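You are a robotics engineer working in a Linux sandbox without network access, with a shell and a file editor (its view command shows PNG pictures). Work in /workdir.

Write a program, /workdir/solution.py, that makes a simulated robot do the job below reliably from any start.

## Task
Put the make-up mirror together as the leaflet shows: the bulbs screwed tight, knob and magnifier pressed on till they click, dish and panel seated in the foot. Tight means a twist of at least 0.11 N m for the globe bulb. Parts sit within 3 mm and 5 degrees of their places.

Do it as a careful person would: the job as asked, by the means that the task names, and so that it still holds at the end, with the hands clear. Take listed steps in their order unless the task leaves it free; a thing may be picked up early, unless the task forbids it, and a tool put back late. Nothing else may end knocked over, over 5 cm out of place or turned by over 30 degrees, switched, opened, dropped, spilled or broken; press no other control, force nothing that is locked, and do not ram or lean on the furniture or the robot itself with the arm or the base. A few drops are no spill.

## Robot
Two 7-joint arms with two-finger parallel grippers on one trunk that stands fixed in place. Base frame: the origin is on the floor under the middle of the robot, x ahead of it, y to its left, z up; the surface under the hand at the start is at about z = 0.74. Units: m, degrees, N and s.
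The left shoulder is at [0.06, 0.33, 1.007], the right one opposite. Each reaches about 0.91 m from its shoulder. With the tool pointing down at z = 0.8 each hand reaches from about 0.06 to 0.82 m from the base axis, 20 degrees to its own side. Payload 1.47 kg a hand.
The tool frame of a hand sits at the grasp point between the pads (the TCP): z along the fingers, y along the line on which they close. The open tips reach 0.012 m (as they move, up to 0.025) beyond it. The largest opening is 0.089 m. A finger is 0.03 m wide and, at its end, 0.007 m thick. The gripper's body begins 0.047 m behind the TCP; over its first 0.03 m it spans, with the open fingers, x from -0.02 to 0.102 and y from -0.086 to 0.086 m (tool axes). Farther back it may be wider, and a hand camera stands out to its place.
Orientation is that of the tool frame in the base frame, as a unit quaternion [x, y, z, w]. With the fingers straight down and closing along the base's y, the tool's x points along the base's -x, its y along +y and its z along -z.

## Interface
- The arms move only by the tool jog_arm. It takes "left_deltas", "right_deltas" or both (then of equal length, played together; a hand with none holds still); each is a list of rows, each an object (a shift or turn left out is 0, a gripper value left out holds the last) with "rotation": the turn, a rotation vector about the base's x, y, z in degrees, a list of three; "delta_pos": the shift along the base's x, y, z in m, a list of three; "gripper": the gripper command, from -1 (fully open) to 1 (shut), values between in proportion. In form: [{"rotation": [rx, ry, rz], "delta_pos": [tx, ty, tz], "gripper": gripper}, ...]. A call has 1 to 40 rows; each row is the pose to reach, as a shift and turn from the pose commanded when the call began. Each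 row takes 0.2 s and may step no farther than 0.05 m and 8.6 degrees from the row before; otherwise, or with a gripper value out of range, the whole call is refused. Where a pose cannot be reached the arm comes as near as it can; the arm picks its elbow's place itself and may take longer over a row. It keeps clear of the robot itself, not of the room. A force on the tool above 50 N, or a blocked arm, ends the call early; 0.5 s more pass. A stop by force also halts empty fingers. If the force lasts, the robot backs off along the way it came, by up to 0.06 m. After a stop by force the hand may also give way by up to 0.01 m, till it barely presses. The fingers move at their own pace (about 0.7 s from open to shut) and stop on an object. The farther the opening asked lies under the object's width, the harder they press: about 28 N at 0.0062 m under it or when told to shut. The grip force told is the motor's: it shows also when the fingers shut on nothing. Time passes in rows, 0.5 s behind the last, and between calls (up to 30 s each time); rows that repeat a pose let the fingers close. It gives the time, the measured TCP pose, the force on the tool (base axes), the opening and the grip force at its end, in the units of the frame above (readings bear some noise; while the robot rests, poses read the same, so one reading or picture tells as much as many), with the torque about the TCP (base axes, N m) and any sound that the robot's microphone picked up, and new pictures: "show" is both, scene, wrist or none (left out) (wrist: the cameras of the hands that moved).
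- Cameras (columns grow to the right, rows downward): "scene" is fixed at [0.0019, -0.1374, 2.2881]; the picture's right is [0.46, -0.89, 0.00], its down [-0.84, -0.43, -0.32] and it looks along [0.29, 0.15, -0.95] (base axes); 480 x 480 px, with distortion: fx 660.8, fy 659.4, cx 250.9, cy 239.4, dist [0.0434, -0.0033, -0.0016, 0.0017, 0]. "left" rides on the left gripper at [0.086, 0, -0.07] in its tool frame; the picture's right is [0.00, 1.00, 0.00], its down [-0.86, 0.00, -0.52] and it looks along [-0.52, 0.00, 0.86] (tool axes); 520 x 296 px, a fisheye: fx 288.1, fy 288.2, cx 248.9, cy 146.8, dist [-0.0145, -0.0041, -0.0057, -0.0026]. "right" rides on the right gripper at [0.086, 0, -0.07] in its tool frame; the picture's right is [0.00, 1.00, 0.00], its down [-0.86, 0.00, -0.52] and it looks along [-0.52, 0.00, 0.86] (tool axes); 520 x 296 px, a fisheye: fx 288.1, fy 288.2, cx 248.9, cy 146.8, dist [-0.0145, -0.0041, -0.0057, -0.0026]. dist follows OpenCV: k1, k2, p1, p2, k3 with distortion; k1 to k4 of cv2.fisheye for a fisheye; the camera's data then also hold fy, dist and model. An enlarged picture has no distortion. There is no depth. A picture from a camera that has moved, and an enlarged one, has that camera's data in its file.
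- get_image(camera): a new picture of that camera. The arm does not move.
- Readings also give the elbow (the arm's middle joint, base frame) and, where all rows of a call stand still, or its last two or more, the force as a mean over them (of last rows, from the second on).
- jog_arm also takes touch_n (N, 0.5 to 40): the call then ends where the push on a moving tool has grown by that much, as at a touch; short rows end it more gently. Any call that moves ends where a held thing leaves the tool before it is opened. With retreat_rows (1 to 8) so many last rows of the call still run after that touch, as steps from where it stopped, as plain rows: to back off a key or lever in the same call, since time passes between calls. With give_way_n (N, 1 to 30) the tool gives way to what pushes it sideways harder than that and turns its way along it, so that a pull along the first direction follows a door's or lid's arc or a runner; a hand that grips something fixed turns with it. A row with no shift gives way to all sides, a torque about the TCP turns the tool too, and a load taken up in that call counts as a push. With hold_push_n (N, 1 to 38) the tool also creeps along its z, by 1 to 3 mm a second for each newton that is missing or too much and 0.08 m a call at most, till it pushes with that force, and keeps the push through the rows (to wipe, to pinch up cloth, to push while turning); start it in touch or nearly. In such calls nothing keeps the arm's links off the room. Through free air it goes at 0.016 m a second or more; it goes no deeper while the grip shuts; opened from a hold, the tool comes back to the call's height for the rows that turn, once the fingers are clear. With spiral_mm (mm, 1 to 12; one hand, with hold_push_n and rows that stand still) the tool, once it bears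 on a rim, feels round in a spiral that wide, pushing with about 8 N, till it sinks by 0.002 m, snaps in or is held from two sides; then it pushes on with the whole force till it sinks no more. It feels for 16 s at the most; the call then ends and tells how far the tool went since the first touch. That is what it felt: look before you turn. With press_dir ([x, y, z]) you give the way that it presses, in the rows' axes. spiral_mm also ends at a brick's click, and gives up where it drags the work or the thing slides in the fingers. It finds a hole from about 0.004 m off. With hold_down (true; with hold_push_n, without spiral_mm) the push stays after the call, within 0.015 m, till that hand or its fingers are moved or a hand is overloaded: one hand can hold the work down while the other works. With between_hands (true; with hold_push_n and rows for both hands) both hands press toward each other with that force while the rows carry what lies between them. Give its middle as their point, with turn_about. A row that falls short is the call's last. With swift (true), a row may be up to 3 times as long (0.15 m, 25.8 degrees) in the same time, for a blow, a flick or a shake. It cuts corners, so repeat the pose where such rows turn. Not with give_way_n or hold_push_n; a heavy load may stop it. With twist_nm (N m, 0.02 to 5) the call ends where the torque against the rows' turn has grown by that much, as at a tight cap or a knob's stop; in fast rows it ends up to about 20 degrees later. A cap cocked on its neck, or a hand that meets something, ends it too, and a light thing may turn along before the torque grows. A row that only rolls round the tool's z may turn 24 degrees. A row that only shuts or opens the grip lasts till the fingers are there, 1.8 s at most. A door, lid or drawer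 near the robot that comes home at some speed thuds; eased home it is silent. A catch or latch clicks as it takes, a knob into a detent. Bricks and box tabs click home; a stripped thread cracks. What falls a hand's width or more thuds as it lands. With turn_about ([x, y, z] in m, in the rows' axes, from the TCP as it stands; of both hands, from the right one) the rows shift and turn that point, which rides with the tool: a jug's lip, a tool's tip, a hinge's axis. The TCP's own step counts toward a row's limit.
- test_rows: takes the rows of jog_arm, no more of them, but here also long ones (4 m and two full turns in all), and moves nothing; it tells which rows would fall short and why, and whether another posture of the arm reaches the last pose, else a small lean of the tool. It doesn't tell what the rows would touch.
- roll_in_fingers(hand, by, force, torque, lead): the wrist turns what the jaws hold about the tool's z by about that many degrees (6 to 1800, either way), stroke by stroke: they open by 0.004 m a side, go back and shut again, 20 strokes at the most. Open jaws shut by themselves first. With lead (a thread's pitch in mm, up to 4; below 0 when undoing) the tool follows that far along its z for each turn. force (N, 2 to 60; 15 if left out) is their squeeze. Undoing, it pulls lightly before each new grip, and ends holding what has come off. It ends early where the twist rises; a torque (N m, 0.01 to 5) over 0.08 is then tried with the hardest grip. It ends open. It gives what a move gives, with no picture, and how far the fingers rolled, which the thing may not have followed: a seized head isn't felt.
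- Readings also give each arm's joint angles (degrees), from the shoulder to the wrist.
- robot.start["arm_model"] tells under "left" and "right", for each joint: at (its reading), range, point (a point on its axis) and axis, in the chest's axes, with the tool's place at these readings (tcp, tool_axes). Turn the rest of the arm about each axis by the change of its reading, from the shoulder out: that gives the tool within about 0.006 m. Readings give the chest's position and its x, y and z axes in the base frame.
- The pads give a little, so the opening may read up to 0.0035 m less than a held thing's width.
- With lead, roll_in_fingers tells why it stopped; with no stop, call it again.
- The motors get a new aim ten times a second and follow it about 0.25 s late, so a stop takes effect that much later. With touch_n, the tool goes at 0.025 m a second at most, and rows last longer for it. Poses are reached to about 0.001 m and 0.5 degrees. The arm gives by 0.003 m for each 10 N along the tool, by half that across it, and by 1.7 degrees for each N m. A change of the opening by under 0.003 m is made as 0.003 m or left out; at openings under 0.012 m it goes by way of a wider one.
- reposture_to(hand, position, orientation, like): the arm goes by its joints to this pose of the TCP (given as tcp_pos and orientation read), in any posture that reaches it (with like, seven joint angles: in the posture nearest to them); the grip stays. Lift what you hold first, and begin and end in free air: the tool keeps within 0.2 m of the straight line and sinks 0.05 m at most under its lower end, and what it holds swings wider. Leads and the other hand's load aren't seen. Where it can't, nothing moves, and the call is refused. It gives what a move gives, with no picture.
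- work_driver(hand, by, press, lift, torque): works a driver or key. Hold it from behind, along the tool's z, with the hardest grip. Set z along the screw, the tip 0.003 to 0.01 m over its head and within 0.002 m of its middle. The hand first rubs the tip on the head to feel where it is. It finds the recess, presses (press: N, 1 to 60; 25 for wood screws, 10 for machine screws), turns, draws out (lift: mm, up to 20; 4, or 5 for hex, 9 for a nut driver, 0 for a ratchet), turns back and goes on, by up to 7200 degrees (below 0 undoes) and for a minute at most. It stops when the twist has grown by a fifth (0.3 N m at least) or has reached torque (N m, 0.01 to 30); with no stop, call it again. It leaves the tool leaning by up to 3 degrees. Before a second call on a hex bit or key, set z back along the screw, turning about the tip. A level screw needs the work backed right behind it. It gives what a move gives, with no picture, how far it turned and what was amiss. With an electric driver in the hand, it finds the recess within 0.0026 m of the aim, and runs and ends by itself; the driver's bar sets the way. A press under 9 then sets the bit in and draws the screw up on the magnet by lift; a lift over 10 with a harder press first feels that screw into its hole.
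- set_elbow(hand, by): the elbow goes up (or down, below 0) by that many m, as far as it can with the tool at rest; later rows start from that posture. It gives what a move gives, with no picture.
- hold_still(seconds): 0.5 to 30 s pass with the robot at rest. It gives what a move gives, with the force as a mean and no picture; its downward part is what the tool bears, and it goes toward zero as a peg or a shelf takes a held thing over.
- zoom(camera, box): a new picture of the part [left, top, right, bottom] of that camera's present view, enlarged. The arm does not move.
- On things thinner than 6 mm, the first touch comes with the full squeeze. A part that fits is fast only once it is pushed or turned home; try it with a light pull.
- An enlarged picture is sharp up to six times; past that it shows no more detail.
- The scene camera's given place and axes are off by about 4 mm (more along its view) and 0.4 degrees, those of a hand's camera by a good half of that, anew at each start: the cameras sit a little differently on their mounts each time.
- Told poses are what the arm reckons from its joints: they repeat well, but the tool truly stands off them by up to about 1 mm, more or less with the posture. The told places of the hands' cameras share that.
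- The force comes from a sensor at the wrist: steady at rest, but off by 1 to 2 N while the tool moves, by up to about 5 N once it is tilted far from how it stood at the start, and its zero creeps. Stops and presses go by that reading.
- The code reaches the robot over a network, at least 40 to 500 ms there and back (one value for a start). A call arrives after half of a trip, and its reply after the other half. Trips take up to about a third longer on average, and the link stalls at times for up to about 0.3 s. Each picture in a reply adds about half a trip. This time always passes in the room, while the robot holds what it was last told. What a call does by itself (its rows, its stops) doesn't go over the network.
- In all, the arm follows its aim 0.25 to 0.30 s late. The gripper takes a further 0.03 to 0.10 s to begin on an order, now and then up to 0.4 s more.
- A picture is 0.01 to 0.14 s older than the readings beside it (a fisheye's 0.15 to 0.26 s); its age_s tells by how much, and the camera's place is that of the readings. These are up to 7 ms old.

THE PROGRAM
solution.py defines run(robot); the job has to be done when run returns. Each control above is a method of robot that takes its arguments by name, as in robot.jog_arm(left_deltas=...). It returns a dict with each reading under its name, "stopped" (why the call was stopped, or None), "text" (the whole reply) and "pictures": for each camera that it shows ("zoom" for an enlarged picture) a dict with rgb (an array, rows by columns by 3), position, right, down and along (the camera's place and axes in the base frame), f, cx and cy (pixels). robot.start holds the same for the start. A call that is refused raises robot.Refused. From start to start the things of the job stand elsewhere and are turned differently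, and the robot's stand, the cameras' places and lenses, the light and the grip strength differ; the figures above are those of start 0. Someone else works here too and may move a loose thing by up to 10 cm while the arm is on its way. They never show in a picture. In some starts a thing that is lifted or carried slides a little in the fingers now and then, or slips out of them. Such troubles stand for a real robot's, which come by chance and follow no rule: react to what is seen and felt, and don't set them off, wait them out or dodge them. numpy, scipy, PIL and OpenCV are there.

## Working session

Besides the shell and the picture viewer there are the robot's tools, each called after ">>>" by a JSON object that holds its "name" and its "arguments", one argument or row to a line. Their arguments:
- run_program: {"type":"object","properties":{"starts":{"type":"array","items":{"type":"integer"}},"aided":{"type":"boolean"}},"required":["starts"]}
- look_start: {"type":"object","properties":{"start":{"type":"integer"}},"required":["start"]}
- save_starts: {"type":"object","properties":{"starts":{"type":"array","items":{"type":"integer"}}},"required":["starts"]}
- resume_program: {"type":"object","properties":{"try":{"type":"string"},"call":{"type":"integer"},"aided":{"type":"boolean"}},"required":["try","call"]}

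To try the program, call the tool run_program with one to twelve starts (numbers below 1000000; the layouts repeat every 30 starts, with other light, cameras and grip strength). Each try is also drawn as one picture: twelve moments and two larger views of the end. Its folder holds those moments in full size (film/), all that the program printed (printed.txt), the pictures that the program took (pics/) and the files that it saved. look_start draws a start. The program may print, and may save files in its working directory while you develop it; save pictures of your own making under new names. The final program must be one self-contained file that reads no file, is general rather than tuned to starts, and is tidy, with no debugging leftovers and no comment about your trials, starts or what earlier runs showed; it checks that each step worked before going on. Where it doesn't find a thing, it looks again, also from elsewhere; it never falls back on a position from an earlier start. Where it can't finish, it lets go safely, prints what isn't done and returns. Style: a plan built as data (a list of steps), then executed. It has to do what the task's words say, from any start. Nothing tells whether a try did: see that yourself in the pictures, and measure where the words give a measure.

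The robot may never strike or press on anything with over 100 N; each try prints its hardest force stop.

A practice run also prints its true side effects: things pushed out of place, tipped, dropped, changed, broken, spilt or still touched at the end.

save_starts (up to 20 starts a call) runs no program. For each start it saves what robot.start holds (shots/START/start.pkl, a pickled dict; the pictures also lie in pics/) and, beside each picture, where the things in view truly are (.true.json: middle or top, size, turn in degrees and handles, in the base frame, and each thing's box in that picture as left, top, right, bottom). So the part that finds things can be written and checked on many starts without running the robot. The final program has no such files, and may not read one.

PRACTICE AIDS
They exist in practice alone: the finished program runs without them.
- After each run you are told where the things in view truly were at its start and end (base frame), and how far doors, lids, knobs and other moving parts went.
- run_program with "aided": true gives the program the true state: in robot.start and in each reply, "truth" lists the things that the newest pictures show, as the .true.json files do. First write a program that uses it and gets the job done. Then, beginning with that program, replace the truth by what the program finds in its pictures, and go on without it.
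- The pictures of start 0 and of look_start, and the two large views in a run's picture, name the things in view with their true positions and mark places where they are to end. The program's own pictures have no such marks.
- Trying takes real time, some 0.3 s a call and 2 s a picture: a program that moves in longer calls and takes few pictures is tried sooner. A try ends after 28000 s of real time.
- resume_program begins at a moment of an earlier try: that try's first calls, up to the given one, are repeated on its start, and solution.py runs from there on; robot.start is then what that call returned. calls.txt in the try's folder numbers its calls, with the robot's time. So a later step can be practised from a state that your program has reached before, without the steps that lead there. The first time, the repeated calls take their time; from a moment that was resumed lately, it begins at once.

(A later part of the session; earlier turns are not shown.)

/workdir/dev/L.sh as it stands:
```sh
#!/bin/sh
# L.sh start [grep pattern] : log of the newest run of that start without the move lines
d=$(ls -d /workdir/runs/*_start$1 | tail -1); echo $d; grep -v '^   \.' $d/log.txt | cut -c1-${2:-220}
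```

>>> {"name": "run_program", "arguments": {
  "starts": [5,7,14,18,16,0,1,2,4,6,9,11]
}}

```text
start 5: the program ran to its end; ended at 379 s after 210 calls; force stops 0; side effects: none; picture: runs/030_start5/film.png
truly, at the start (base frame, m): mirror foot middle [0.482, -0.005, 0.762], turned 20.0 degrees; mirror panel middle [0.502, 0.262, 0.782], turned -73.0 degrees; pink ring dish middle [0.646, -0.195, 0.752], turned -32.0 degrees; globe bulb middle [0.436, -0.153, 0.771], turned 90.0 degrees; globe bulb middle [0.498, -0.153, 0.771], turned 90.0 degrees; globe bulb middle [0.56, -0.153, 0.771], turned 90.0 degrees; globe bulb middle [0.472, -0.251, 0.76], turned -37.0 degrees; globe bulb middle [0.492, -0.376, 0.754], turned -99.0 degrees; globe bulb middle [0.41, -0.383, 0.754], turned -93.0 degrees; dimmer knob middle [0.42, -0.281, 0.752], turned 90.0 degrees; round magnifier middle [0.554, -0.409, 0.747], turned 92.0 degrees; blue parts tray middle [0.498, -0.225, 0.749], turned -90.0 degrees; foam mirror rest middle [0.515, 0.266, 0.755], turned -73.0 degrees; mirror leaflet middle [0.834, -0.016, 0.873], turned -103.0 degrees
truly, at the end (base frame, m): mirror foot middle [0.622, 0.028, 0.762], turned -90.0 degrees; mirror panel middle [0.633, 0.028, 0.882], turned -90.0 degrees; pink ring dish middle [0.593, 0.064, 0.78], turned -90.0 degrees; globe bulb middle [0.436, -0.153, 0.771], turned 90.0 degrees; globe bulb middle [0.498, -0.153, 0.771], turned 90.0 degrees; globe bulb middle [0.56, -0.153, 0.771], turned 90.0 degrees; globe bulb middle [0.521, -0.291, 0.758], turned -9.0 degrees; globe bulb middle [0.492, -0.376, 0.754], turned -99.0 degrees; globe bulb middle [0.41, -0.383, 0.754], turned -93.0 degrees; dimmer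 knob middle [0.593, -0.008, 0.785], turned 121.0 degrees; round magnifier middle [0.554, -0.409, 0.747], turned 92.0 degrees; blue parts tray middle [0.498, -0.225, 0.749], turned -90.0 degrees; foam mirror rest middle [0.515, 0.267, 0.755], turned -73.0 degrees
find the parts: not found: magnifier
steady the mirror: the left hand has no room
steady the mirror: the left hand has no room
steady the mirror: the left hand has no room
steady the mirror: the left hand has no room
steady the mirror: the left hand has no room
steady the mirror: the left hand has no room
steady the mirror: the left hand has no room
steady the mirror: the left hand has no room
Not done: steady the mirror; screw in bulb 1; screw in bulb 2; screw in bulb 3; screw in bulb 4; screw in bulb 5; screw in bulb 6; put the magnifier on its peg; press the magnifier till it clicks

start 7: the program ran to its end; ended at 1476 s after 936 calls; force stops 0; side effects: none; picture: runs/030_start7/film.png
truly, at the start (base frame, m): mirror foot middle [0.612, 0.186, 0.762], turned 2.0 degrees; mirror panel middle [0.508, 0.398, 0.782], turned -96.0 degrees; pink ring dish middle [0.565, -0.158, 0.756], turned -39.0 degrees; globe bulb middle [0.474, -0.042, 0.771], turned 94.0 degrees; globe bulb middle [0.536, -0.037, 0.771], turned 94.0 degrees; globe bulb middle [0.597, -0.032, 0.771], turned 94.0 degrees; globe bulb middle [0.478, -0.099, 0.771], turned 94.0 degrees; globe bulb middle [0.59, -0.274, 0.756], turned -100.0 degrees; globe bulb middle [0.634, -0.142, 0.76], turned 117.0 degrees; dimmer knob middle [0.468, -0.171, 0.752], turned 94.0 degrees; round magnifier middle [0.504, -0.29, 0.747], turned -26.0 degrees; foam mirror rest middle [0.522, 0.397, 0.755], turned -96.0 degrees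; blue parts tray middle [0.541, -0.109, 0.749], turned -86.0 degrees
truly, at the end (base frame, m): mirror foot middle [0.559, 0.158, 0.762], turned -88.0 degrees; mirror panel middle [0.57, 0.159, 0.882], turned -88.0 degrees; pink ring dish middle [0.528, 0.192, 0.78], turned -88.0 degrees; globe bulb middle [0.547, 0.244, 0.896], turned 92.0 degrees; globe bulb middle [0.552, 0.072, 0.976], turned 92.0 degrees; globe bulb middle [0.547, 0.244, 0.976], turned 92.0 degrees; globe bulb middle [0.552, 0.072, 0.896], turned 92.0 degrees; globe bulb middle [0.552, 0.072, 0.816], turned 92.0 degrees; globe bulb middle [0.547, 0.244, 0.816], turned 92.0 degrees; dimmer knob middle [0.53, 0.121, 0.785], turned 127.0 degrees; round magnifier middle [0.557, 0.132, 0.826], turned 92.0 degrees; foam mirror rest middle [0.521, 0.397, 0.755], turned -96.0 degrees; blue parts tray middle [0.539, -0.107, 0.749], turned -86.0 degrees
seat the dish: the bulb is not where it was
The mirror is put together.

start 14: the program ran to its end; ended at 1003 s after 618 calls; force stops 0; side effects: none; picture: runs/030_start14/film.png
truly, at the start (base frame, m): mirror foot middle [0.53, 0.122, 0.762], turned -46.0 degrees; mirror panel middle [0.561, 0.361, 0.782], turned -91.0 degrees; pink ring dish middle [0.536, -0.181, 0.756], turned 0.0 degrees; globe bulb middle [0.486, -0.053, 0.771], turned 90.0 degrees; globe bulb middle [0.548, -0.053, 0.771], turned 90.0 degrees; globe bulb middle [0.61, -0.053, 0.771], turned 90.0 degrees; globe bulb middle [0.603, -0.286, 0.756], turned 35.0 degrees; globe bulb middle [0.496, -0.317, 0.756], turned -99.0 degrees; globe bulb middle [0.649, -0.115, 0.768], turned 102.0 degrees; dimmer knob middle [0.47, -0.181, 0.752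], turned 90.0 degrees; round magnifier middle [0.614, -0.181, 0.751], turned 90.0 degrees; blue parts tray middle [0.548, -0.125, 0.749], turned -90.0 degrees
truly, at the end (base frame, m): mirror foot middle [0.536, 0.132, 0.762], turned -90.0 degrees; mirror panel middle [0.547, 0.132, 0.882], turned -90.0 degrees; pink ring dish middle [0.506, 0.168, 0.78], turned 90.0 degrees; globe bulb middle [0.527, 0.218, 0.896], turned 90.0 degrees; globe bulb middle [0.527, 0.046, 0.976], turned 90.0 degrees; globe bulb middle [0.527, 0.218, 0.976], turned -90.0 degrees; globe bulb middle [0.603, -0.286, 0.756], turned 35.0 degrees; globe bulb middle [0.496, -0.317, 0.756], turned -99.0 degrees; globe bulb middle [0.649, -0.115, 0.768], turned 102.0 degrees; dimmer knob middle [0.506, 0.096, 0.785], turned 119.0 degrees; round magnifier middle [0.614, -0.181, 0.751], turned 90.0 degrees; blue parts tray middle [0.548, -0.125, 0.749], turned -90.0 degrees; foam mirror rest middle [0.575, 0.361, 0.755], turned -91.0 degrees
screw in bulb 4: the bulb is not where it was
screw in bulb 4: the bulb is not where it was
screw in bulb 4: the bulb is not where it was
screw in bulb 4: the bulb is not where it was
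screw in bulb 4: the bulb is not where it was
screw in bulb 4: the bulb is not where it was
screw in bulb 4: the bulb is not where it was
screw in bulb 4: the bulb is not where it was
Not done: screw in bulb 4; screw in bulb 5; screw in bulb 6; put the magnifier on its peg; press the magnifier till it clicks

start 18: the program ran to its end; ended at 1501 s after 946 calls; force stops 0; side effects: none; picture: runs/030_start18/film.png
truly, at the start (base frame, m): mirror foot middle [0.543, 0.098, 0.762], turned -157.0 degrees; mirror panel middle [0.5, 0.361, 0.782], turned -83.0 degrees; pink ring dish middle [0.593, -0.35, 0.752], turned 29.0 degrees; globe bulb middle [0.481, -0.094, 0.771], turned 89.0 degrees; globe bulb middle [0.543, -0.095, 0.771], turned 89.0 degrees; globe bulb middle [0.605, -0.097, 0.771], turned 89.0 degrees; globe bulb middle [0.518, -0.324, 0.756], turned 10.0 degrees; globe bulb middle [0.605, -0.194, 0.76], turned -33.0 degrees; globe bulb middle [0.695, -0.3, 0.756], turned 56.0 degrees; dimmer knob middle [0.463, -0.222, 0.752], turned 89.0 degrees; round magnifier middle [0.694, -0.163, 0.747], turned -146.0 degrees; blue parts tray middle [0.542, -0.167, 0.749], turned -91.0 degrees
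truly, at the end (base frame, m): mirror foot middle [0.542, 0.117, 0.762], turned -88.0 degrees; mirror panel middle [0.552, 0.118, 0.882], turned -88.0 degrees; pink ring dish middle [0.511, 0.152, 0.78], turned 92.0 degrees; globe bulb middle [0.53, 0.204, 0.976], turned 92.0 degrees; globe bulb middle [0.535, 0.032, 0.976], turned 92.0 degrees; globe bulb middle [0.53, 0.204, 0.896], turned 92.0 degrees; globe bulb middle [0.535, 0.032, 0.816], turned 92.0 degrees; globe bulb middle [0.535, 0.032, 0.896], turned 92.0 degrees; globe bulb middle [0.53, 0.204, 0.816], turned -88.0 degrees; dimmer knob middle [0.513, 0.081, 0.785], turned 120.0 degrees; round magnifier middle [0.54, 0.092, 0.826], turned 92.0 degrees; foam mirror rest middle [0.514, 0.363, 0.755], turned -83.0 degrees; blue parts tray middle [0.542, -0.168, 0.749], turned -91.0 degrees
The mirror is put together.

start 16: the program ran to its end; ended at 1534 s after 996 calls; force stops 0; side effects: none; picture: runs/030_start16/film.png
truly, at the start (base frame, m): mirror foot middle [0.449, 0.044, 0.762], turned 12.0 degrees; mirror panel middle [0.384, 0.34, 0.782], turned -98.0 degrees; pink ring dish middle [0.323, -0.316, 0.752], turned 62.0 degrees; globe bulb middle [0.336, -0.103, 0.771], turned 90.0 degrees; globe bulb middle [0.398, -0.103, 0.771], turned 90.0 degrees; globe bulb middle [0.46, -0.103, 0.771], turned 90.0 degrees; globe bulb middle [0.398, -0.247, 0.76], turned 111.0 degrees; globe bulb middle [0.531, -0.181, 0.757], turned -43.0 degrees; globe bulb middle [0.403, -0.317, 0.756], turned 18.0 degrees; dimmer knob middle [0.32, -0.231, 0.752], turned 90.0 degrees; round magnifier middle [0.464, -0.231, 0.751], turned 90.0 degrees; blue parts tray middle [0.398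, -0.175, 0.749], turned -90.0 degrees; mirror leaflet middle [0.745, 0.048, 0.873], turned -80.0 degrees
truly, at the end (base frame, m): mirror foot middle [0.534, 0.084, 0.762], turned -89.0 degrees; mirror panel middle [0.545, 0.084, 0.882], turned -89.0 degrees; pink ring dish middle [0.503, 0.12, 0.78], turned 91.0 degrees; globe bulb middle [0.523, 0.17, 0.896], turned 91.0 degrees; globe bulb middle [0.527, -0.002, 0.976], turned 91.0 degrees; globe bulb middle [0.523, 0.17, 0.976], turned 91.0 degrees; globe bulb middle [0.527, -0.002, 0.896], turned 91.0 degrees; globe bulb middle [0.527, -0.002, 0.816], turned 91.0 degrees; globe bulb middle [0.523, 0.17, 0.816], turned 114.0 degrees; dimmer knob middle [0.505, 0.048, 0.785], turned 122.0 degrees; round magnifier middle [0.532, 0.058, 0.826], turned -89.0 degrees; blue parts tray middle [0.396, -0.175, 0.749], turned -90.0 degrees; foam mirror rest middle [0.397, 0.338, 0.755], turned -98.0 degrees
stand the foot facing the robot: the foot is not where it was
The mirror is put together.

start 0: the program ran to its end; ended at 1531 s after 960 calls; force stops 0; side effects: none; picture: runs/030_start0/film.png
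truly, at the start (base frame, m): mirror foot middle [0.395, 0.127, 0.762], turned -104.0 degrees; mirror panel middle [0.377, 0.424, 0.782], turned -68.0 degrees; pink ring dish middle [0.362, -0.177, 0.756], turned 0.0 degrees; globe bulb middle [0.312, -0.049, 0.771], turned 90.0 degrees; globe bulb middle [0.374, -0.049, 0.771], turned 90.0 degrees; globe bulb middle [0.436, -0.049, 0.771], turned 90.0 degrees; globe bulb middle [0.539, -0.135, 0.756], turned 175.0 degrees; globe bulb middle [0.433, -0.317, 0.756], turned -161.0 degrees; globe bulb middle [0.436, -0.106, 0.771], turned 90.0 degrees; dimmer knob middle [0.296, -0.177, 0.752], turned 90.0 degrees; round magnifier middle [0.449, -0.189, 0.751], turned -53.0 degrees; mirror leaflet middle [0.73, 0.202, 0.873], turned -85.0 degrees; blue parts tray middle [0.374, -0.121, 0.749], turned -90.0 degrees; foam mirror rest middle [0.39, 0.43, 0.755], turned -68.0 degrees
truly, at the end (base frame, m): mirror foot middle [0.546, 0.135, 0.762], turned -89.0 degrees; mirror panel middle [0.557, 0.136, 0.882], turned -89.0 degrees; pink ring dish middle [0.515, 0.171, 0.78], turned 91.0 degrees; globe bulb middle [0.536, 0.222, 0.976], turned 91.0 degrees; globe bulb middle [0.538, 0.05, 0.976], turned 91.0 degrees; globe bulb middle [0.536, 0.222, 0.896], turned 91.0 degrees; globe bulb middle [0.536, 0.222, 0.816], turned 91.0 degrees; globe bulb middle [0.538, 0.05, 0.816], turned 91.0 degrees; globe bulb middle [0.538, 0.05, 0.896], turned 91.0 degrees; dimmer knob middle [0.517, 0.099, 0.785], turned 122.0 degrees; round magnifier middle [0.544, 0.11, 0.826], turned -89.0 degrees; foam mirror rest middle [0.39, 0.43, 0.755], turned -67.0 degrees; blue parts tray middle [0.376, -0.119, 0.749], turned -90.0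 degrees
screw in bulb 5: the bulb is not where it was
The mirror is put together.

start 1: the program ran to its end; ended at 1435 s after 964 calls; force stops 0; side effects: none; picture: runs/030_start1/film.png
truly, at the start (base frame, m): mirror foot middle [0.459, 0.134, 0.762], turned 82.0 degrees; mirror panel middle [0.381, 0.404, 0.782], turned -76.0 degrees; pink ring dish middle [0.549, -0.167, 0.756], turned 111.0 degrees; globe bulb middle [0.383, -0.066, 0.771], turned 98.0 degrees; globe bulb middle [0.445, -0.058, 0.771], turned 98.0 degrees; globe bulb middle [0.506, -0.05, 0.771], turned 98.0 degrees; globe bulb middle [0.485, -0.204, 0.76], turned 96.0 degrees; globe bulb middle [0.55, -0.27, 0.756], turned -100.0 degrees; globe bulb middle [0.371, -0.216, 0.758], turned 85.0 degrees; dimmer knob middle [0.384, -0.194, 0.752], turned 97.0 degrees; round magnifier middle [0.483, -0.301, 0.747], turned 172.0 degrees; blue parts tray middle [0.454, -0.129, 0.749], turned -82.0 degrees; mirror leaflet middle [0.791, 0.174, 0.873], turned -93.0 degrees; foam mirror rest middle [0.395, 0.408, 0.755], turned -76.0 degrees
truly, at the end (base frame, m): mirror foot middle [0.506, 0.17, 0.762], turned -69.0 degrees; mirror panel middle [0.516, 0.175, 0.882], turned -69.0 degrees; pink ring dish middle [0.465, 0.193, 0.78], turned 111.0 degrees; globe bulb middle [0.467, 0.248, 0.896], turned 111.0 degrees; globe bulb middle [0.528, 0.087, 0.976], turned 111.0 degrees; globe bulb middle [0.467, 0.248, 0.976], turned -69.0 degrees; globe bulb middle [0.528, 0.087, 0.896], turned 111.0 degrees; globe bulb middle [0.528, 0.087, 0.816], turned 111.0 degrees; globe bulb middle [0.467, 0.248, 0.816], turned 111.0 degrees; dimmer knob middle [0.491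, 0.126, 0.785], turned 148.0 degrees; round magnifier middle [0.513, 0.146, 0.826], turned -69.0 degrees; foam mirror rest middle [0.395, 0.408, 0.755], turned -76.0 degrees; blue parts tray middle [0.454, -0.13, 0.749], turned -82.0 degrees
The mirror is put together.

start 2: the program ran to its end; ended at 1661 s after 966 calls; force stops 0; side effects: none; picture: runs/030_start2/film.png
truly, at the start (base frame, m): mirror foot middle [0.415, 0.155, 0.762], turned 173.0 degrees; mirror panel middle [0.425, 0.371, 0.782], turned -92.0 degrees; pink ring dish middle [0.543, -0.112, 0.752], turned 103.0 degrees; globe bulb middle [0.325, -0.035, 0.771], turned 87.0 degrees; globe bulb middle [0.387, -0.038, 0.771], turned 87.0 degrees; globe bulb middle [0.449, -0.042, 0.771], turned 87.0 degrees; globe bulb middle [0.357, -0.171, 0.76], turned -80.0 degrees; globe bulb middle [0.334, -0.273, 0.756], turned 136.0 degrees; globe bulb middle [0.383, -0.096, 0.771], turned -109.0 degrees; dimmer knob middle [0.302, -0.162, 0.752], turned 87.0 degrees; round magnifier middle [0.446, -0.17, 0.751], turned 87.0 degrees; blue parts tray middle [0.383, -0.11, 0.749], turned -93.0 degrees; mirror leaflet middle [0.715, 0.177, 0.873], turned -96.0 degrees; foam mirror rest middle [0.439, 0.37, 0.755], turned -92.0 degrees
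truly, at the end (base frame, m): mirror foot middle [0.526, 0.143, 0.762], turned -89.0 degrees; mirror panel middle [0.536, 0.144, 0.882], turned -89.0 degrees; pink ring dish middle [0.495, 0.179, 0.78], turned 91.0 degrees; globe bulb middle [0.515, 0.229, 0.976], turned 91.0 degrees; globe bulb middle [0.517, 0.057, 0.976], turned 91.0 degrees; globe bulb middle [0.515, 0.229, 0.896], turned 91.0 degrees; globe bulb middle [0.515, 0.229, 0.816], turned 91.0 degrees; globe bulb middle [0.517, 0.057, 0.816], turned -89.0 degrees; globe bulb middle [0.517, 0.057, 0.896], turned -89.0 degrees; dimmer knob middle [0.496, 0.107, 0.785], turned 118.0 degrees; round magnifier middle [0.523, 0.118, 0.826], turned 91.0 degrees; foam mirror rest middle [0.438, 0.37, 0.755], turned -92.0 degrees; blue parts tray middle [0.383, -0.11, 0.749], turned -93.0 degrees
screw in bulb 5: the bulb is not where it was
The mirror is put together.

start 4: the program ran to its end; ended at 1466 s after 977 calls; force stops 0; side effects: none; picture: runs/030_start4/film.png
truly, at the start (base frame, m): mirror foot middle [0.463, 0.131, 0.762], turned -73.0 degrees; mirror panel middle [0.424, 0.408, 0.782], turned -108.0 degrees; pink ring dish middle [0.573, -0.257, 0.752], turned 58.0 degrees; globe bulb middle [0.386, -0.053, 0.771], turned 90.0 degrees; globe bulb middle [0.448, -0.053, 0.771], turned 90.0 degrees; globe bulb middle [0.51, -0.053, 0.771], turned 90.0 degrees; globe bulb middle [0.619, -0.069, 0.754], turned -33.0 degrees; globe bulb middle [0.417, -0.171, 0.761], turned -92.0 degrees; globe bulb middle [0.424, -0.319, 0.757], turned 69.0 degrees; dimmer knob middle [0.37, -0.181, 0.752], turned 90.0 degrees; round magnifier middle [0.514, -0.181, 0.751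], turned 90.0 degrees; blue parts tray middle [0.448, -0.125, 0.749], turned -90.0 degrees; mirror leaflet middle [0.764, 0.072, 0.873], turned -80.0 degrees; foam mirror rest middle [0.437, 0.403, 0.755], turned -108.0 degrees
truly, at the end (base frame, m): mirror foot middle [0.565, 0.15, 0.762], turned -77.0 degrees; mirror panel middle [0.575, 0.152, 0.882], turned -77.0 degrees; pink ring dish middle [0.528, 0.177, 0.78], turned 103.0 degrees; globe bulb middle [0.537, 0.232, 0.976], turned 103.0 degrees; globe bulb middle [0.537, 0.232, 0.896], turned 103.0 degrees; globe bulb middle [0.575, 0.064, 0.976], turned 103.0 degrees; globe bulb middle [0.575, 0.064, 0.896], turned 103.0 degrees; globe bulb middle [0.536, 0.232, 0.816], turned 103.0 degrees; globe bulb middle [0.575, 0.064, 0.816], turned -77.0 degrees; dimmer knob middle [0.544, 0.108, 0.785], turned 103.0 degrees; round magnifier middle [0.568, 0.124, 0.826], turned 103.0 degrees; foam mirror rest middle [0.437, 0.404, 0.755], turned -108.0 degrees; blue parts tray middle [0.448, -0.125, 0.749], turned -90.0 degrees
The mirror is put together.

start 6: the program ran to its end; ended at 1627 s after 963 calls; force stops 0; side effects: none; picture: runs/030_start6/film.png
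truly, at the start (base frame, m): mirror foot middle [0.464, 0.086, 0.762], turned 30.0 degrees; mirror panel middle [0.432, 0.344, 0.782], turned -103.0 degrees; pink ring dish middle [0.507, -0.222, 0.756], turned 102.0 degrees; globe bulb middle [0.386, -0.103, 0.771], turned 90.0 degrees; globe bulb middle [0.448, -0.103, 0.771], turned 90.0 degrees; globe bulb middle [0.51, -0.103, 0.771], turned 90.0 degrees; globe bulb middle [0.386, -0.16, 0.771], turned 90.0 degrees; globe bulb middle [0.406, -0.328, 0.756], turned -38.0 degrees; globe bulb middle [0.428, -0.238, 0.76], turned 102.0 degrees; dimmer knob middle [0.37, -0.231, 0.752], turned 90.0 degrees; round magnifier middle [0.592, -0.258, 0.747], turned -97.0 degrees; blue parts tray middle [0.448, -0.175, 0.749], turned -90.0 degrees; mirror leaflet middle [0.758, 0.055, 0.873], turned -83.0 degrees; foam mirror rest middle [0.446, 0.341, 0.755], turned -103.0 degrees
truly, at the end (base frame, m): mirror foot middle [0.574, 0.086, 0.762], turned -89.0 degrees; mirror panel middle [0.585, 0.087, 0.882], turned -89.0 degrees; pink ring dish middle [0.544, 0.121, 0.78], turned 91.0 degrees; globe bulb middle [0.563, 0.172, 0.896], turned 91.0 degrees; globe bulb middle [0.567, 0.0, 0.976], turned 91.0 degrees; globe bulb middle [0.563, 0.172, 0.976], turned 91.0 degrees; globe bulb middle [0.567, 0.0, 0.896], turned 91.0 degrees; globe bulb middle [0.567, 0.0, 0.816], turned 91.0 degrees; globe bulb middle [0.563, 0.172, 0.816], turned -89.0 degrees; dimmer knob middle [0.545, 0.049, 0.785], turned 123.0 degrees; round magnifier middle [0.572, 0.06, 0.826], turned -89.0 degrees; blue parts tray middle [0.447, -0.174, 0.749], turned -90.0 degrees; foam mirror rest middle [0.445, 0.341, 0.755], turned -103.0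 degrees
seat the dish: the bulb is not where it was
The mirror is put together.

start 9: the program ran to its end; ended at 1524 s after 996 calls; force stops 0; side effects: none; picture: runs/030_start9/film.png
truly, at the start (base frame, m): mirror foot middle [0.369, 0.09, 0.762], turned -85.0 degrees; mirror panel middle [0.367, 0.348, 0.782], turned -91.0 degrees; pink ring dish middle [0.418, -0.365, 0.752], turned -116.0 degrees; globe bulb middle [0.336, -0.103, 0.771], turned 90.0 degrees; globe bulb middle [0.398, -0.103, 0.771], turned 90.0 degrees; globe bulb middle [0.46, -0.103, 0.771], turned 90.0 degrees; globe bulb middle [0.539, -0.255, 0.756], turned -131.0 degrees; globe bulb middle [0.514, -0.324, 0.756], turned 12.0 degrees; globe bulb middle [0.396, -0.311, 0.754], turned -109.0 degrees; dimmer knob middle [0.32, -0.231, 0.752], turned 90.0 degrees; round magnifier middle [0.41, -0.224, 0.751], turned 97.0 degrees; mirror leaflet middle [0.708, 0.012, 0.873], turned -83.0 degrees; blue parts tray middle [0.398, -0.175, 0.749], turned -90.0 degrees
truly, at the end (base frame, m): mirror foot middle [0.507, 0.102, 0.762], turned -89.0 degrees; mirror panel middle [0.517, 0.102, 0.882], turned -89.0 degrees; pink ring dish middle [0.476, 0.137, 0.78], turned -89.0 degrees; globe bulb middle [0.499, 0.016, 0.976], turned 91.0 degrees; globe bulb middle [0.496, 0.188, 0.976], turned 91.0 degrees; globe bulb middle [0.496, 0.188, 0.896], turned 91.0 degrees; globe bulb middle [0.499, 0.016, 0.896], turned 91.0 degrees; globe bulb middle [0.499, 0.016, 0.816], turned 91.0 degrees; globe bulb middle [0.496, 0.188, 0.816], turned 91.0 degrees; dimmer knob middle [0.478, 0.065, 0.785], turned 120.0 degrees; round magnifier middle [0.504, 0.076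, 0.826], turned -89.0 degrees; blue parts tray middle [0.396, -0.172, 0.749], turned -90.0 degrees; foam mirror rest middle [0.381, 0.348, 0.755], turned -91.0 degrees
The mirror is put together.

start 11: the program ran to its end; ended at 1535 s after 978 calls; force stops 0; side effects: none; picture: runs/030_start11/film.png
truly, at the start (base frame, m): mirror foot middle [0.489, 0.15, 0.762], turned 24.0 degrees; mirror panel middle [0.442, 0.394, 0.782], turned -85.0 degrees; pink ring dish middle [0.601, -0.272, 0.752], turned 62.0 degrees; globe bulb middle [0.436, -0.053, 0.771], turned 90.0 degrees; globe bulb middle [0.498, -0.053, 0.771], turned 90.0 degrees; globe bulb middle [0.56, -0.053, 0.771], turned 90.0 degrees; globe bulb middle [0.436, -0.11, 0.771], turned 90.0 degrees; globe bulb middle [0.474, -0.183, 0.76], turned -166.0 degrees; globe bulb middle [0.548, -0.27, 0.754], turned -71.0 degrees; dimmer knob middle [0.42, -0.181, 0.752], turned 90.0 degrees; round magnifier middle [0.641, -0.141, 0.747], turned 73.0 degrees; blue parts tray middle [0.498, -0.125, 0.749], turned -90.0 degrees; foam mirror rest middle [0.456, 0.395, 0.755], turned -85.0 degrees
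truly, at the end (base frame, m): mirror foot middle [0.557, 0.158, 0.762], turned -79.0 degrees; mirror panel middle [0.567, 0.161, 0.882], turned -79.0 degrees; pink ring dish middle [0.52, 0.188, 0.78], turned 101.0 degrees; globe bulb middle [0.531, 0.241, 0.896], turned 101.0 degrees; globe bulb middle [0.565, 0.072, 0.976], turned 101.0 degrees; globe bulb middle [0.531, 0.241, 0.976], turned -79.0 degrees; globe bulb middle [0.565, 0.072, 0.896], turned 101.0 degrees; globe bulb middle [0.531, 0.241, 0.816], turned 101.0 degrees; globe bulb middle [0.565, 0.072, 0.816], turned -79.0 degrees; dimmer knob middle [0.535, 0.117, 0.785], turned 103.0 degrees; round magnifier middle [0.559, 0.133, 0.826], turned 101.0 degrees; foam mirror rest middle [0.456, 0.395, 0.755], turned -85.0 degrees; blue parts tray middle [0.498, -0.125, 0.749], turned -90.0 degrees
stand the foot facing the robot: the foot is not where it was
seat the dish: the bulb is not where it was
seat the panel: the panel is not seen clearly
seat the panel: the panel is not seen clearly
seat the panel: the panel is not seen clearly
screw in bulb 5: the bulb is not where it was
The mirror is put together.
```

```bash
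cd /workdir/dev; ./L.sh 5 | head -70; ./L.sh 14 | sed -n '/step 10/,$p' | head -80
```

```text
/workdir/runs/030_start5
== step 0 find the parts at call 0 0s real 0
  stock 5s wall -0.575 panel [0.516 0.263 0.788] -73
  look  #21 knob [0.4196 -0.2813 0.7610] d [0.4 0.1 0.0] rot [0.00 0.00 1.00] m [0.62 0.64] seen [1.00]
  look  #22 bulb [0.4657 -0.2460 0.7605] d [-0.0 0.4 -0.0] rot [0.77 -0.63 -0.15] m [0.40 0.35 0.38 0.37 0.69 0.80] seen [1.00]
  look  #23 bulb [0.5560 -0.4030 0.7565] d [2.2 -0.0 0.0] rot [0.47 -0.80 -0.36] m [0.31 0.31 0.29 0.29 0.25 0.26] seen [0.91]
  look  #24 bulb [0.4164 -0.3863 0.7565] d [1.6 -0.6 0.0] rot [-0.88 0.36 -0.29] m [0.31 0.31 0.34 0.31 0.31 0.51] seen [0.94]
  stock 21s wall -0.575 tray [0.497 -0.225 0.757] -0 foot [0.482 -0.005 0.775] 20 knob [0.420 -0.281 0.761] -0 bulb [0.435 -0.153 0.780] -180 bulb [0.560 -0.153 0.780] -180 bulb [0.466 -0.246 0.760] -39 bulb [0.497 -0.15
  stock 4s wall -0.575 leaflet [0.748 0.002 0.740] -104
  stock 4s wall -0.575
  stock 2s wall -0.583
  stock 3s wall -0.583
  stock 0s wall -0.583
  look  #44 dish [0.6454 -0.1951 0.7640] d [-1.1 0.9 -0.0] rot [-0.0 0.0 -1.0] m [0.56 0.57] seen [0.76]
  stock 3s wall -0.583 dish [0.645 -0.195 0.764] -34
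  stock 0s wall -0.583
  stock 1s wall -0.583
!! find the parts: not found: magnifier
  look  #55 knob [0.4193 -0.2814 0.7610] d [0.2 0.0 0.0] rot [-0.00 -0.00 1.00] m [0.65 0.65] seen [1.00]
  look  #56 bulb [0.4653 -0.2462 0.7605] d [-0.4 0.3 -0.0] rot [0.76 -0.65 0.03] m [0.63 0.63 0.36 0.36 0.39 0.83] seen [1.00]
  look  #57 bulb [0.4984 -0.3779 0.7565] d [1.3 -0.1 -0.0] rot [-0.92 0.23 -0.30] m [0.36 0.36 0.40 0.36 0.39 0.53] seen [1.00]
  look  #58 bulb [0.4159 -0.3863 0.7565] d [1.4 -0.4 0.0] rot [-0.90 0.36 -0.25] m [0.37 0.38 0.36 0.41 0.40 0.60] seen [1.00]
  stock 9s wall -0.583 knob [0.419 -0.281 0.761] -0 bulb [0.465 -0.246 0.760] -41 bulb [0.498 -0.378 0.756] 166 bulb [0.416 -0.386 0.757] 158
  look  #62 dish [0.6459 -0.1956 0.7640] d [-0.3 0.4 -0.0] rot [-0.0 -0.0 -1.4] m [0.41 0.41] seen [1.00]
  stock 2s wall -0.583 dish [0.646 -0.196 0.764] -31
  stock 0s wall -0.583
  look  #69 magnifier [0.5530 -0.4094 0.7540] d [0.1 0.2 0.0] rot [-0.00 -0.00 1.00] m [0.83 0.83] seen [1.00]
  stock 1s wall -0.583 magnifier [0.553 -0.409 0.754] -0
== step 1 stand the foot facing the robot at call 69 114s real 130
  look  #74 foot [0.4822 -0.0049 0.7750] d [0.5 0.4 -0.0] rot [-0.0 0.0 -0.5] m [0.92 0.92] seen [0.95]
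  look  #77 foot [0.4822 -0.0046 0.7750] d [0.0 0.3 -0.0] rot [-0.0 0.0 0.0] m [0.88 0.88] seen [0.88]
  look  #88 foot [0.6227 0.0277 0.7750] d [0.7 -0.3 -0.0] rot [-0.0 -0.0 -0.1] m [0.94 0.94] seen [0.85]
== step 2 put the knob on its shaft at call 89 163s real 174
  rate aim_camera 96 options cost 0.5 0.4s [-0.12 -0.37 -0.92] [-0.71 -0.62 0.34]
  look  #93 bulb [0.4650 -0.2464 0.7605] d [-0.3 -0.1 -0.0] rot [0.76 -0.65 0.03] m [0.41 0.42 0.69 0.41 0.42 0.87] seen [1.00]
  look  #94 knob [0.4190 -0.2815 0.7610] d [-0.3 -0.1 -0.0] rot [0.00 0.00 1.00] m [0.79 0.79] seen [1.00]
  rate take 1080 options cost 1.8 1.0s [0.00 0.00 -1.00] [1.00 0.00 0.00]
  look  #99 knob [0.4207 -0.2819 0.7610] d [1.7 -0.4 0.0] rot [-0.00 0.00 1.00] m [0.67 0.20 0.67] seen [1.00]
  measure  #107 knob [0.4186 -0.2825 0.8255] d [-0.4 0.4 0.2] rot [-0.00 0.01 1.00] m [0.93 0.93 0.84 0.84 0.83 0.93] seen [0.82]
  look  #110 foot [0.6226 0.0267 0.7750] d [-0.1 -1.1 -0.0] rot [-0.0 -0.0 0.4] m [0.97 0.97] seen [0.93]
  measure  #111 knob [0.5921 -0.0085 0.8280] d [-0.2 -0.1 0.0] rot [0.00 0.01 1.00] m [0.91 0.92 0.92 0.37 0.92 0.92] seen [0.77]
  insert knob lead 0.008 short 1.1 lateral [-0.1 0.3 0.0] calls 5
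  look  #120 foot [0.6225 0.0265 0.7750] d [-0.1 -0.2 0.0] rot [-0.0 -0.0 -0.0] m [0.97 0.97] seen [0.95]
  confirm  #121 knob [0.5927 -0.0097 0.7950] d [0.0 0.0 0.0] rot [-0.00 0.00 1.00] m [0.79 0.79] seen [1.00]
== step 3 press the knob till it clicks at call 121 213s real 225
== step 4 seat the dish at call 131 232s real 247
  rate aim_camera 96 options cost 0.4 0.3s [0.12 -0.37 -0.92] [0.71 -0.62 0.34]
  look  #135 dish [0.6455 -0.1964 0.7640] d [-0.4 -0.9 0.0] rot [0.0 -0.0 -1.8] m [0.67 0.66] seen [0.78]
  rate take 90 options cost 1.8 0.1s [0.00 0.00 -1.00] [0.84 -0.54 0.00]
  look  #140 dish [0.6460 -0.1957 0.7640] d [0.5 0.8 0.0] rot [-0.0 0.0 0.1] m [0.78 0.33 0.36 0.78] seen [1.00]
  measure  #148 dish [0.6455 -0.1968 0.8285] d [-0.4 0.4 0.4] rot [-0.2 -0.5 0.1] m [0.69 0.69 0.69 0.69 0.67 0.65] seen [0.91]
  look  #152 foot [0.6218 0.0274 0.7750] d [-0.7 0.9 0.0] rot [0.0 0.0 0.2] m [0.95 0.95] seen [0.58]
  measure  #153 dish [0.5923 0.0628 0.8264] d [-0.4 -0.0 1.0] rot [-0.0 -1.4 -0.3] m [0.67 0.57 0.60 0.65 0.66 0.65] seen [0.88]
  insert dish lead 0.007 short -0.6 lateral [0.4 0.9 0.0] calls 2
  look  #159 foot [0.6217 0.0273 0.7750] d [-0.0 -0.1 -0.0] rot [-0.0 -0.0 0.0] m [0.97 0.97] seen [0.60]
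  confirm  #160 dish [0.5914 0.0630 0.7920] d [0.0 0.0 0.0] rot [0.0 0.0 0.0] m [0.79 0.80] seen [0.85]
== step 5 seat the panel at call 160 277s real 293
  look  #164 panel [0.5163 0.2654 0.7880] d [0.5 2.3 -0.0] rot [0.0 0.0 0.1] m [0.93 0.93] seen [0.89]
  measure  #168 panel [0.5152 0.2672 0.7880] d [-1.1 1.8 -0.0] rot [0.0 -0.0 -0.2] m [0.85 0.86] seen [0.84]
  rate aim_camera 48 options cost 1.2 0.2s [0.43 0.25 -0.87] [-0.90 0.12 -0.41]
  rate aim_camera 48 options cost 1.3 0.2s [0.86 0.40 -0.30] [0.50 -0.69 0.52]
  measure  #189 foot [0.6227 0.0280 0.7743] d [1.0 0.8 -0.7] rot [-0.0 -0.0 0.0] m [0.94 0.94] seen [0.64]
  measure  #189 panel [0.6276 0.0254 0.9459] d [-0.3 -2.1 -0.2] rot [-0.7 -0.4 0.0] m [0.87 0.86] seen [0.64]
  measure  #193 panel [0.6268 0.0263 0.9306] d [-0.0 -0.9 0.3] rot [-0.0 -0.0 -0.0] m [0.84 0.84] seen [0.65]
  insert panel lead 0.027 short 0.6 lateral [-0.4 -1.3 0.0] calls 5
== step 6 steady the mirror at call 200 361s real 380
  rate steady 1 options cost inf 0.0s
!! steady the mirror: the left hand has no room
  rate steady 1 options cost inf 0.0s
!! steady the mirror: the left hand has no room
== step 10 screw in bulb 4 at call 426 702s real 949
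  rate aim_camera 96 options cost 1.1 0.2s [0.83 -0.23 -0.50] [0.55 0.35 0.76]
  look FAIL #432 bulb [0.6660 -0.1099 0.7565] d [0.0 0.0 0.0] rot [-0.06 -0.07 -1.00] m [0.35 0.23 0.12] seen [1.00]
!! screw in bulb 4: the bulb is not where it was
  look FAIL #437 bulb [0.6529 -0.1139 0.7605] d [0.0 0.0 0.0] rot [-0.00 -0.00 -1.00] m [0.42 0.42] seen [1.00]
  stock 1s wall -0.512
  stock 0s wall -0.512
  look  #444 bulb [0.6562 -0.1107 0.7605] d [1.3 0.7 0.0] rot [-0.01 -0.00 -1.00] m [0.26 0.29 0.27 0.27 0.28 0.34] seen [1.00]
  stock 2s wall -0.512 bulb [0.656 -0.111 0.761] -139
  rate aim_camera 48 options cost 1.6 0.3s [0.06 0.66 -0.75] [-0.96 -0.16 -0.22]
  rate aim_camera 48 options cost 1.1 0.2s [0.43 0.23 -0.87] [-0.90 0.11 -0.42]
  measure  #453 panel [0.5419 0.1316 0.8962] d [0.7 0.2 -0.2] rot [0.1 0.1 -0.1] m [0.81 0.82 0.81 0.24 0.26] seen [0.62]
  rate aim_camera 96 options cost 1.2 0.1s [0.16 0.46 -0.87] [0.99 -0.07 0.14]
  look  #458 magnifier [0.6143 -0.1795 0.7580] d [0.3 0.2 -0.0] rot [-0.00 0.00 1.00] m [0.22 0.80] seen [0.60]
  look FAIL #459 bulb [0.6562 -0.1107 0.7605] d [0.0 0.0 0.0] rot [-0.01 -0.00 -1.00] m [0.31 0.27] seen [1.00]
!! screw in bulb 4: the bulb is not where it was
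  look FAIL #464 bulb [0.6535 -0.1142 0.7605] d [0.0 0.0 0.0] rot [-0.00 -0.00 -1.00] m [0.37 0.37] seen [1.00]
  stock 1s wall -0.512
  stock 0s wall -0.512
  look  #471 bulb [0.6559 -0.1108 0.7605] d [1.1 0.8 0.0] rot [-0.00 0.00 -1.00] m [0.29 0.30 0.31 0.31 0.30 0.33] seen [1.00]
  stock 2s wall -0.512 bulb [0.656 -0.111 0.761] 168
  rate aim_camera 48 options cost 1.6 0.3s [0.06 0.66 -0.75] [-0.96 -0.16 -0.22]
  rate aim_camera 48 options cost 1.2 0.3s [0.43 0.23 -0.87] [-0.90 0.11 -0.42]
  measure  #478 panel [0.5418 0.1317 0.8965] d [-0.0 0.0 0.2] rot [-0.0 -0.1 0.0] m [0.81 0.81 0.81 0.25 0.26] seen [0.65]
  rate aim_camera 96 options cost 0.9 0.2s [0.28 -0.22 -0.93] [0.70 0.72 0.04]
  look  #483 magnifier [0.6137 -0.1798 0.7580] d [-0.6 -0.2 -0.0] rot [-0.00 -0.00 1.00] m [0.84 0.16 0.84] seen [1.00]
  look FAIL #484 bulb [0.6559 -0.1108 0.7605] d [0.0 0.0 0.0] rot [-0.00 0.00 -1.00] m [0.39 0.11] seen [1.00]
!! screw in bulb 4: the bulb is not where it was
  look FAIL #489 bulb [0.6533 -0.1137 0.7605] d [0.0 0.0 0.0] rot [-0.00 -0.00 -1.00] m [0.40 0.40] seen [1.00]
  stock 1s wall -0.512
  stock 0s wall -0.512
  look  #496 bulb [0.6564 -0.1105 0.7605] d [1.3 0.8 0.0] rot [-0.00 -0.00 -1.00] m [0.30 0.29 0.30 0.28 0.32 0.31] seen [1.00]
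  stock 2s wall -0.512 bulb [0.656 -0.110 0.761] -152
  rate aim_camera 48 options cost 1.6 0.3s [0.06 0.66 -0.75] [-0.96 -0.16 -0.22]
  rate aim_camera 48 options cost 1.1 0.2s [0.43 0.23 -0.87] [-0.90 0.11 -0.42]
  measure  #503 panel [0.5423 0.1316 0.8961] d [0.5 -0.0 -0.3] rot [0.0 0.1 0.0] m [0.81 0.82 0.81 0.21 0.25] seen [0.60]
  rate aim_camera 96 options cost 1.1 0.1s [0.26 0.51 -0.82] [0.96 -0.14 0.22]
  look FAIL #508 bulb [0.6421 -0.1016 0.7605] d [-14.3 8.9 0.0] rot [-0.67 0.46 -0.58] m [0.26 0.27 0.22 0.26 0.27 0.25] seen [1.00]
!! screw in bulb 4: the bulb is not where it was
  look FAIL #513 bulb [0.6527 -0.1154 0.7605] d [0.0 0.0 0.0] rot [-0.00 -0.00 -1.00] m [0.36 0.41] seen [1.00]
  stock 1s wall -0.512
  stock 0s wall -0.512
  look  #520 bulb [0.6563 -0.1107 0.7605] d [1.1 0.6 0.0] rot [-0.01 -0.00 -1.00] m [0.28 0.31 0.33 0.29 0.35 0.30] seen [1.00]
  stock 2s wall -0.512 bulb [0.656 -0.111 0.761] -162
  rate aim_camera 48 options cost 1.6 0.3s [0.06 0.66 -0.75] [-0.96 -0.16 -0.22]
  rate aim_camera 48 options cost 1.2 0.2s [0.43 0.23 -0.87] [-0.90 0.11 -0.42]
  measure  #527 panel [0.5422 0.1316 0.8962] d [-0.1 0.0 0.0] rot [0.0 -0.0 0.0] m [0.80 0.80 0.80 0.23 0.25] seen [0.65]
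  rate aim_camera 96 options cost 0.7 0.1s [0.21 -0.03 -0.98] [0.01 1.00 -0.03]
  look  #533 magnifier [0.6132 -0.1801 0.7580] d [-0.5 -0.4 0.0] rot [0.00 0.00 1.00] m [0.88 0.12 0.88] seen [0.46]
  look FAIL #534 bulb [0.6563 -0.1107 0.7605] d [0.0 0.0 0.0] rot [-0.01 -0.00 -1.00] m [0.36 0.14 0.18] seen [1.00]
!! screw in bulb 4: the bulb is not where it was
  look FAIL #539 bulb [0.6538 -0.1140 0.7605] d [0.0 0.0 0.0] rot [-0.00 -0.00 -1.00] m [0.38 0.38] seen [1.00]
  stock 1s wall -0.512
  stock 0s wall -0.512
  look  #546 bulb [0.6560 -0.1111 0.7605] d [1.2 0.5 0.0] rot [0.00 -0.01 -1.00] m [0.26 0.31 0.31 0.32 0.30 0.35] seen [1.00]
  stock 2s wall -0.512 bulb [0.656 -0.111 0.761] -86
  rate aim_camera 48 options cost 1.6 0.3s [0.06 0.66 -0.75] [-0.96 -0.16 -0.22]
  rate aim_camera 48 options cost 1.1 0.2s [0.43 0.23 -0.87] [-0.90 0.11 -0.42]
  measure  #553 panel [0.5418 0.1315 0.8962] d [-0.3 -0.1 0.0] rot [-0.0 -0.0 -0.1] m [0.80 0.80 0.80 0.24 0.25] seen [0.65]
  rate aim_camera 96 options cost 0.9 0.2s [0.22 0.44 -0.87] [-0.75 0.65 0.14]
  look  #558 magnifier [0.6141 -0.1808 0.7580] d [0.9 -0.7 0.0] rot [0.00 0.00 1.00] m [0.82 0.82] seen [0.80]
  look FAIL #559 bulb [0.6560 -0.1111 0.7605] d [0.0 0.0 0.0] rot [0.00 -0.01 -1.00] m [0.37 0.15 0.40] seen [1.00]
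!! screw in bulb 4: the bulb is not where it was
  look FAIL #564 bulb [0.6534 -0.1139 0.7605] d [0.0 0.0 0.0] rot [-0.00 -0.00 -1.00] m [0.41 0.41] seen [1.00]
  stock 1s wall -0.512
  stock 0s wall -0.512
  look  #571 bulb [0.6561 -0.1109 0.7605] d [1.0 0.6 0.0] rot [-0.01 -0.00 -1.00] m [0.28 0.31 0.30 0.30 0.30 0.34] seen [1.00]
  stock 2s wall -0.512 bulb [0.656 -0.111 0.761] -169
  rate aim_camera 48 options cost 1.6 0.3s [0.06 0.66 -0.75] [-0.96 -0.16 -0.22]
  rate aim_camera 48 options cost 1.2 0.2s [0.43 0.23 -0.87] [-0.90 0.11 -0.42]
  measure  #578 panel [0.5421 0.1316 0.8963] d [0.3 0.1 0.1] rot [0.0 -0.0 0.1] m [0.81 0.81 0.81 0.24 0.26] seen [0.65]
  rate aim_camera 96 options cost 0.9 0.2s [0.13 -0.06 -0.99] [0.01 1.00 -0.05]
  look  #584 magnifier [0.6133 -0.1799 0.7580] d [-0.8 0.9 -0.0] rot [0.00 -0.00 1.00] m [0.87 0.14 0.87] seen [0.49]
  look FAIL #585 bulb [0.6561 -0.1109 0.7605] d [0.0 0.0 0.0] rot [-0.01 -0.00 -1.00] m [0.38 0.25 0.14] seen [1.00]
!! screw in bulb 4: the bulb is not where it was
  look FAIL #590 bulb [0.6535 -0.1137 0.7605] d [0.0 0.0 0.0] rot [-0.00 -0.00 -1.00] m [0.40 0.40] seen [1.00]
  stock 1s wall -0.512
  stock 0s wall -0.512
  look  #597 bulb [0.6562 -0.1109 0.7605] d [1.0 0.6 0.0] rot [-0.01 -0.00 -1.00] m [0.28 0.30 0.31 0.30 0.31 0.28] seen [1.00]
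  stock 2s wall -0.512 bulb [0.656 -0.111 0.761] -161
```

```bash
cd /workdir/dev; ./L.sh 11 | sed -n '/step 5/,/step 7/p'; ./L.sh 16 | sed -n '/step 1 /,/step 2/p'
```

```text
== step 5 seat the panel at call 146 228s real 268
  look  #150 panel [0.4569 0.3953 0.7880] d [0.5 0.1 -0.0] rot [0.0 -0.0 0.0] m [0.95 0.95] seen [0.95]
  measure  #154 panel [0.4564 0.3959 0.7880] d [-0.5 0.7 -0.0] rot [0.0 -0.0 -0.1] m [0.95 0.95] seen [0.83]
  rate aim_camera 48 options cost 1.3 0.2s [0.37 0.46 -0.81] [-0.93 0.18 -0.32]
  rate aim_camera 48 options cost 1.2 0.2s [0.78 0.51 -0.35] [0.62 -0.65 0.44]
  measure  #175 foot [0.5473 0.1555 0.7755] d [-0.5 1.1 0.5] rot [-0.0 0.0 -0.1] m [0.84 0.84] seen [0.71]
  measure FAIL #175 panel [0.5525 0.1556 0.9458] d [0.0 0.0 0.0] rot [0.0 0.0 0.0] m [0.28 0.30] seen [0.59]
!! seat the panel: the panel is not seen clearly
  rate aim_camera 48 options cost 1.2 0.2s [0.37 0.45 -0.81] [-0.93 0.18 -0.32]
  rate aim_camera 48 options cost 1.5 0.2s [-0.17 0.74 -0.66] [-0.96 -0.27 -0.06]
  measure  #184 foot [0.5476 0.1558 0.7757] d [0.3 0.3 0.2] rot [-0.0 0.0 -0.0] m [0.83 0.83] seen [0.77]
  measure FAIL #184 panel [0.5522 0.1567 0.9456] d [0.0 0.0 0.0] rot [0.0 0.0 0.0] m [0.30 0.33] seen [0.58]
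!! seat the panel: the panel is not seen clearly
  rate aim_camera 48 options cost 1.0 0.1s [0.39 0.61 -0.68] [-0.89 0.45 -0.11]
  rate aim_camera 48 options cost 1.0 0.1s [-0.17 0.86 -0.47] [-0.97 -0.06 0.24]
  measure  #192 foot [0.5481 0.1556 0.7755] d [0.5 -0.2 -0.1] rot [-0.0 -0.0 -0.0] m [0.83 0.83] seen [0.71]
  measure FAIL #192 panel [0.5524 0.1565 0.9468] d [0.0 0.0 0.0] rot [0.0 0.0 0.0] m [0.29 0.31] seen [0.58]
!! seat the panel: the panel is not seen clearly
  rate aim_camera 48 options cost 1.0 0.1s [0.39 0.61 -0.69] [-0.89 0.45 -0.11]
  rate aim_camera 48 options cost 1.0 0.1s [-0.03 0.86 -0.51] [-0.98 0.07 0.17]
  measure  #200 foot [0.5480 0.1554 0.7754] d [-0.1 -0.1 -0.1] rot [-0.0 0.0 -0.0] m [0.83 0.83] seen [0.72]
  measure  #200 panel [0.5531 0.1549 0.9350] d [-0.1 -1.5 -11.7] rot [5.3 0.7 -0.2] m [0.27 0.85] seen [0.59]
  measure  #204 panel [0.5529 0.1551 0.9310] d [0.1 -0.8 0.3] rot [-0.1 -0.0 -0.0] m [0.85 0.85] seen [0.53]
  insert panel lead 0.027 short 0.2 lateral [0.6 -0.7 0.0] calls 2
== step 6 steady the mirror at call 208 330s real 374
  rate aim_camera 48 options cost 0.2 0.0s [-0.10 0.86 -0.49] [-0.98 0.01 0.21]
  rate aim_camera 48 options cost 1.0 0.1s [0.29 0.72 -0.63] [-0.93 0.36 -0.02]
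  measure  #222 panel [0.5527 0.1567 0.8959] d [-0.2 0.4 -0.5] rot [0.0 0.1 -0.0] m [0.83 0.83 0.83 0.24 0.19] seen [0.53]
== step 7 screw in bulb 1 at call 222 355s real 395
== step 1 stand the foot facing the robot at call 26 23s real 56
  look  #31 foot [0.4479 0.0435 0.7750] d [-2.0 -0.5 0.0] rot [-0.0 0.0 0.1] m [0.94 0.94] seen [0.95]
  look FAIL #34 foot [0.4479 0.0435 0.7750] d [0.0 0.0 0.0] rot [0.0 0.0 0.0] m [0.36 0.09 0.14] seen [0.71]
!! stand the foot facing the robot: the foot is not where it was
  stock 2s wall -0.539 foot [0.394 0.096 0.775] 10
  look  #44 foot [0.3923 0.0952 0.7750] d [-1.7 -0.7 0.0] rot [-0.0 0.0 -0.2] m [0.95 0.95] seen [0.95]
  look  #47 foot [0.3924 0.0952 0.7750] d [0.1 0.1 0.0] rot [-0.0 0.0 0.1] m [0.93 0.93] seen [0.88]
  look  #59 foot [0.5258 0.0834 0.7750] d [0.8 -0.6 -0.0] rot [0.0 0.0 -0.0] m [0.96 0.96] seen [0.85]
== step 2 put the knob on its shaft at call 60 101s real 132
```

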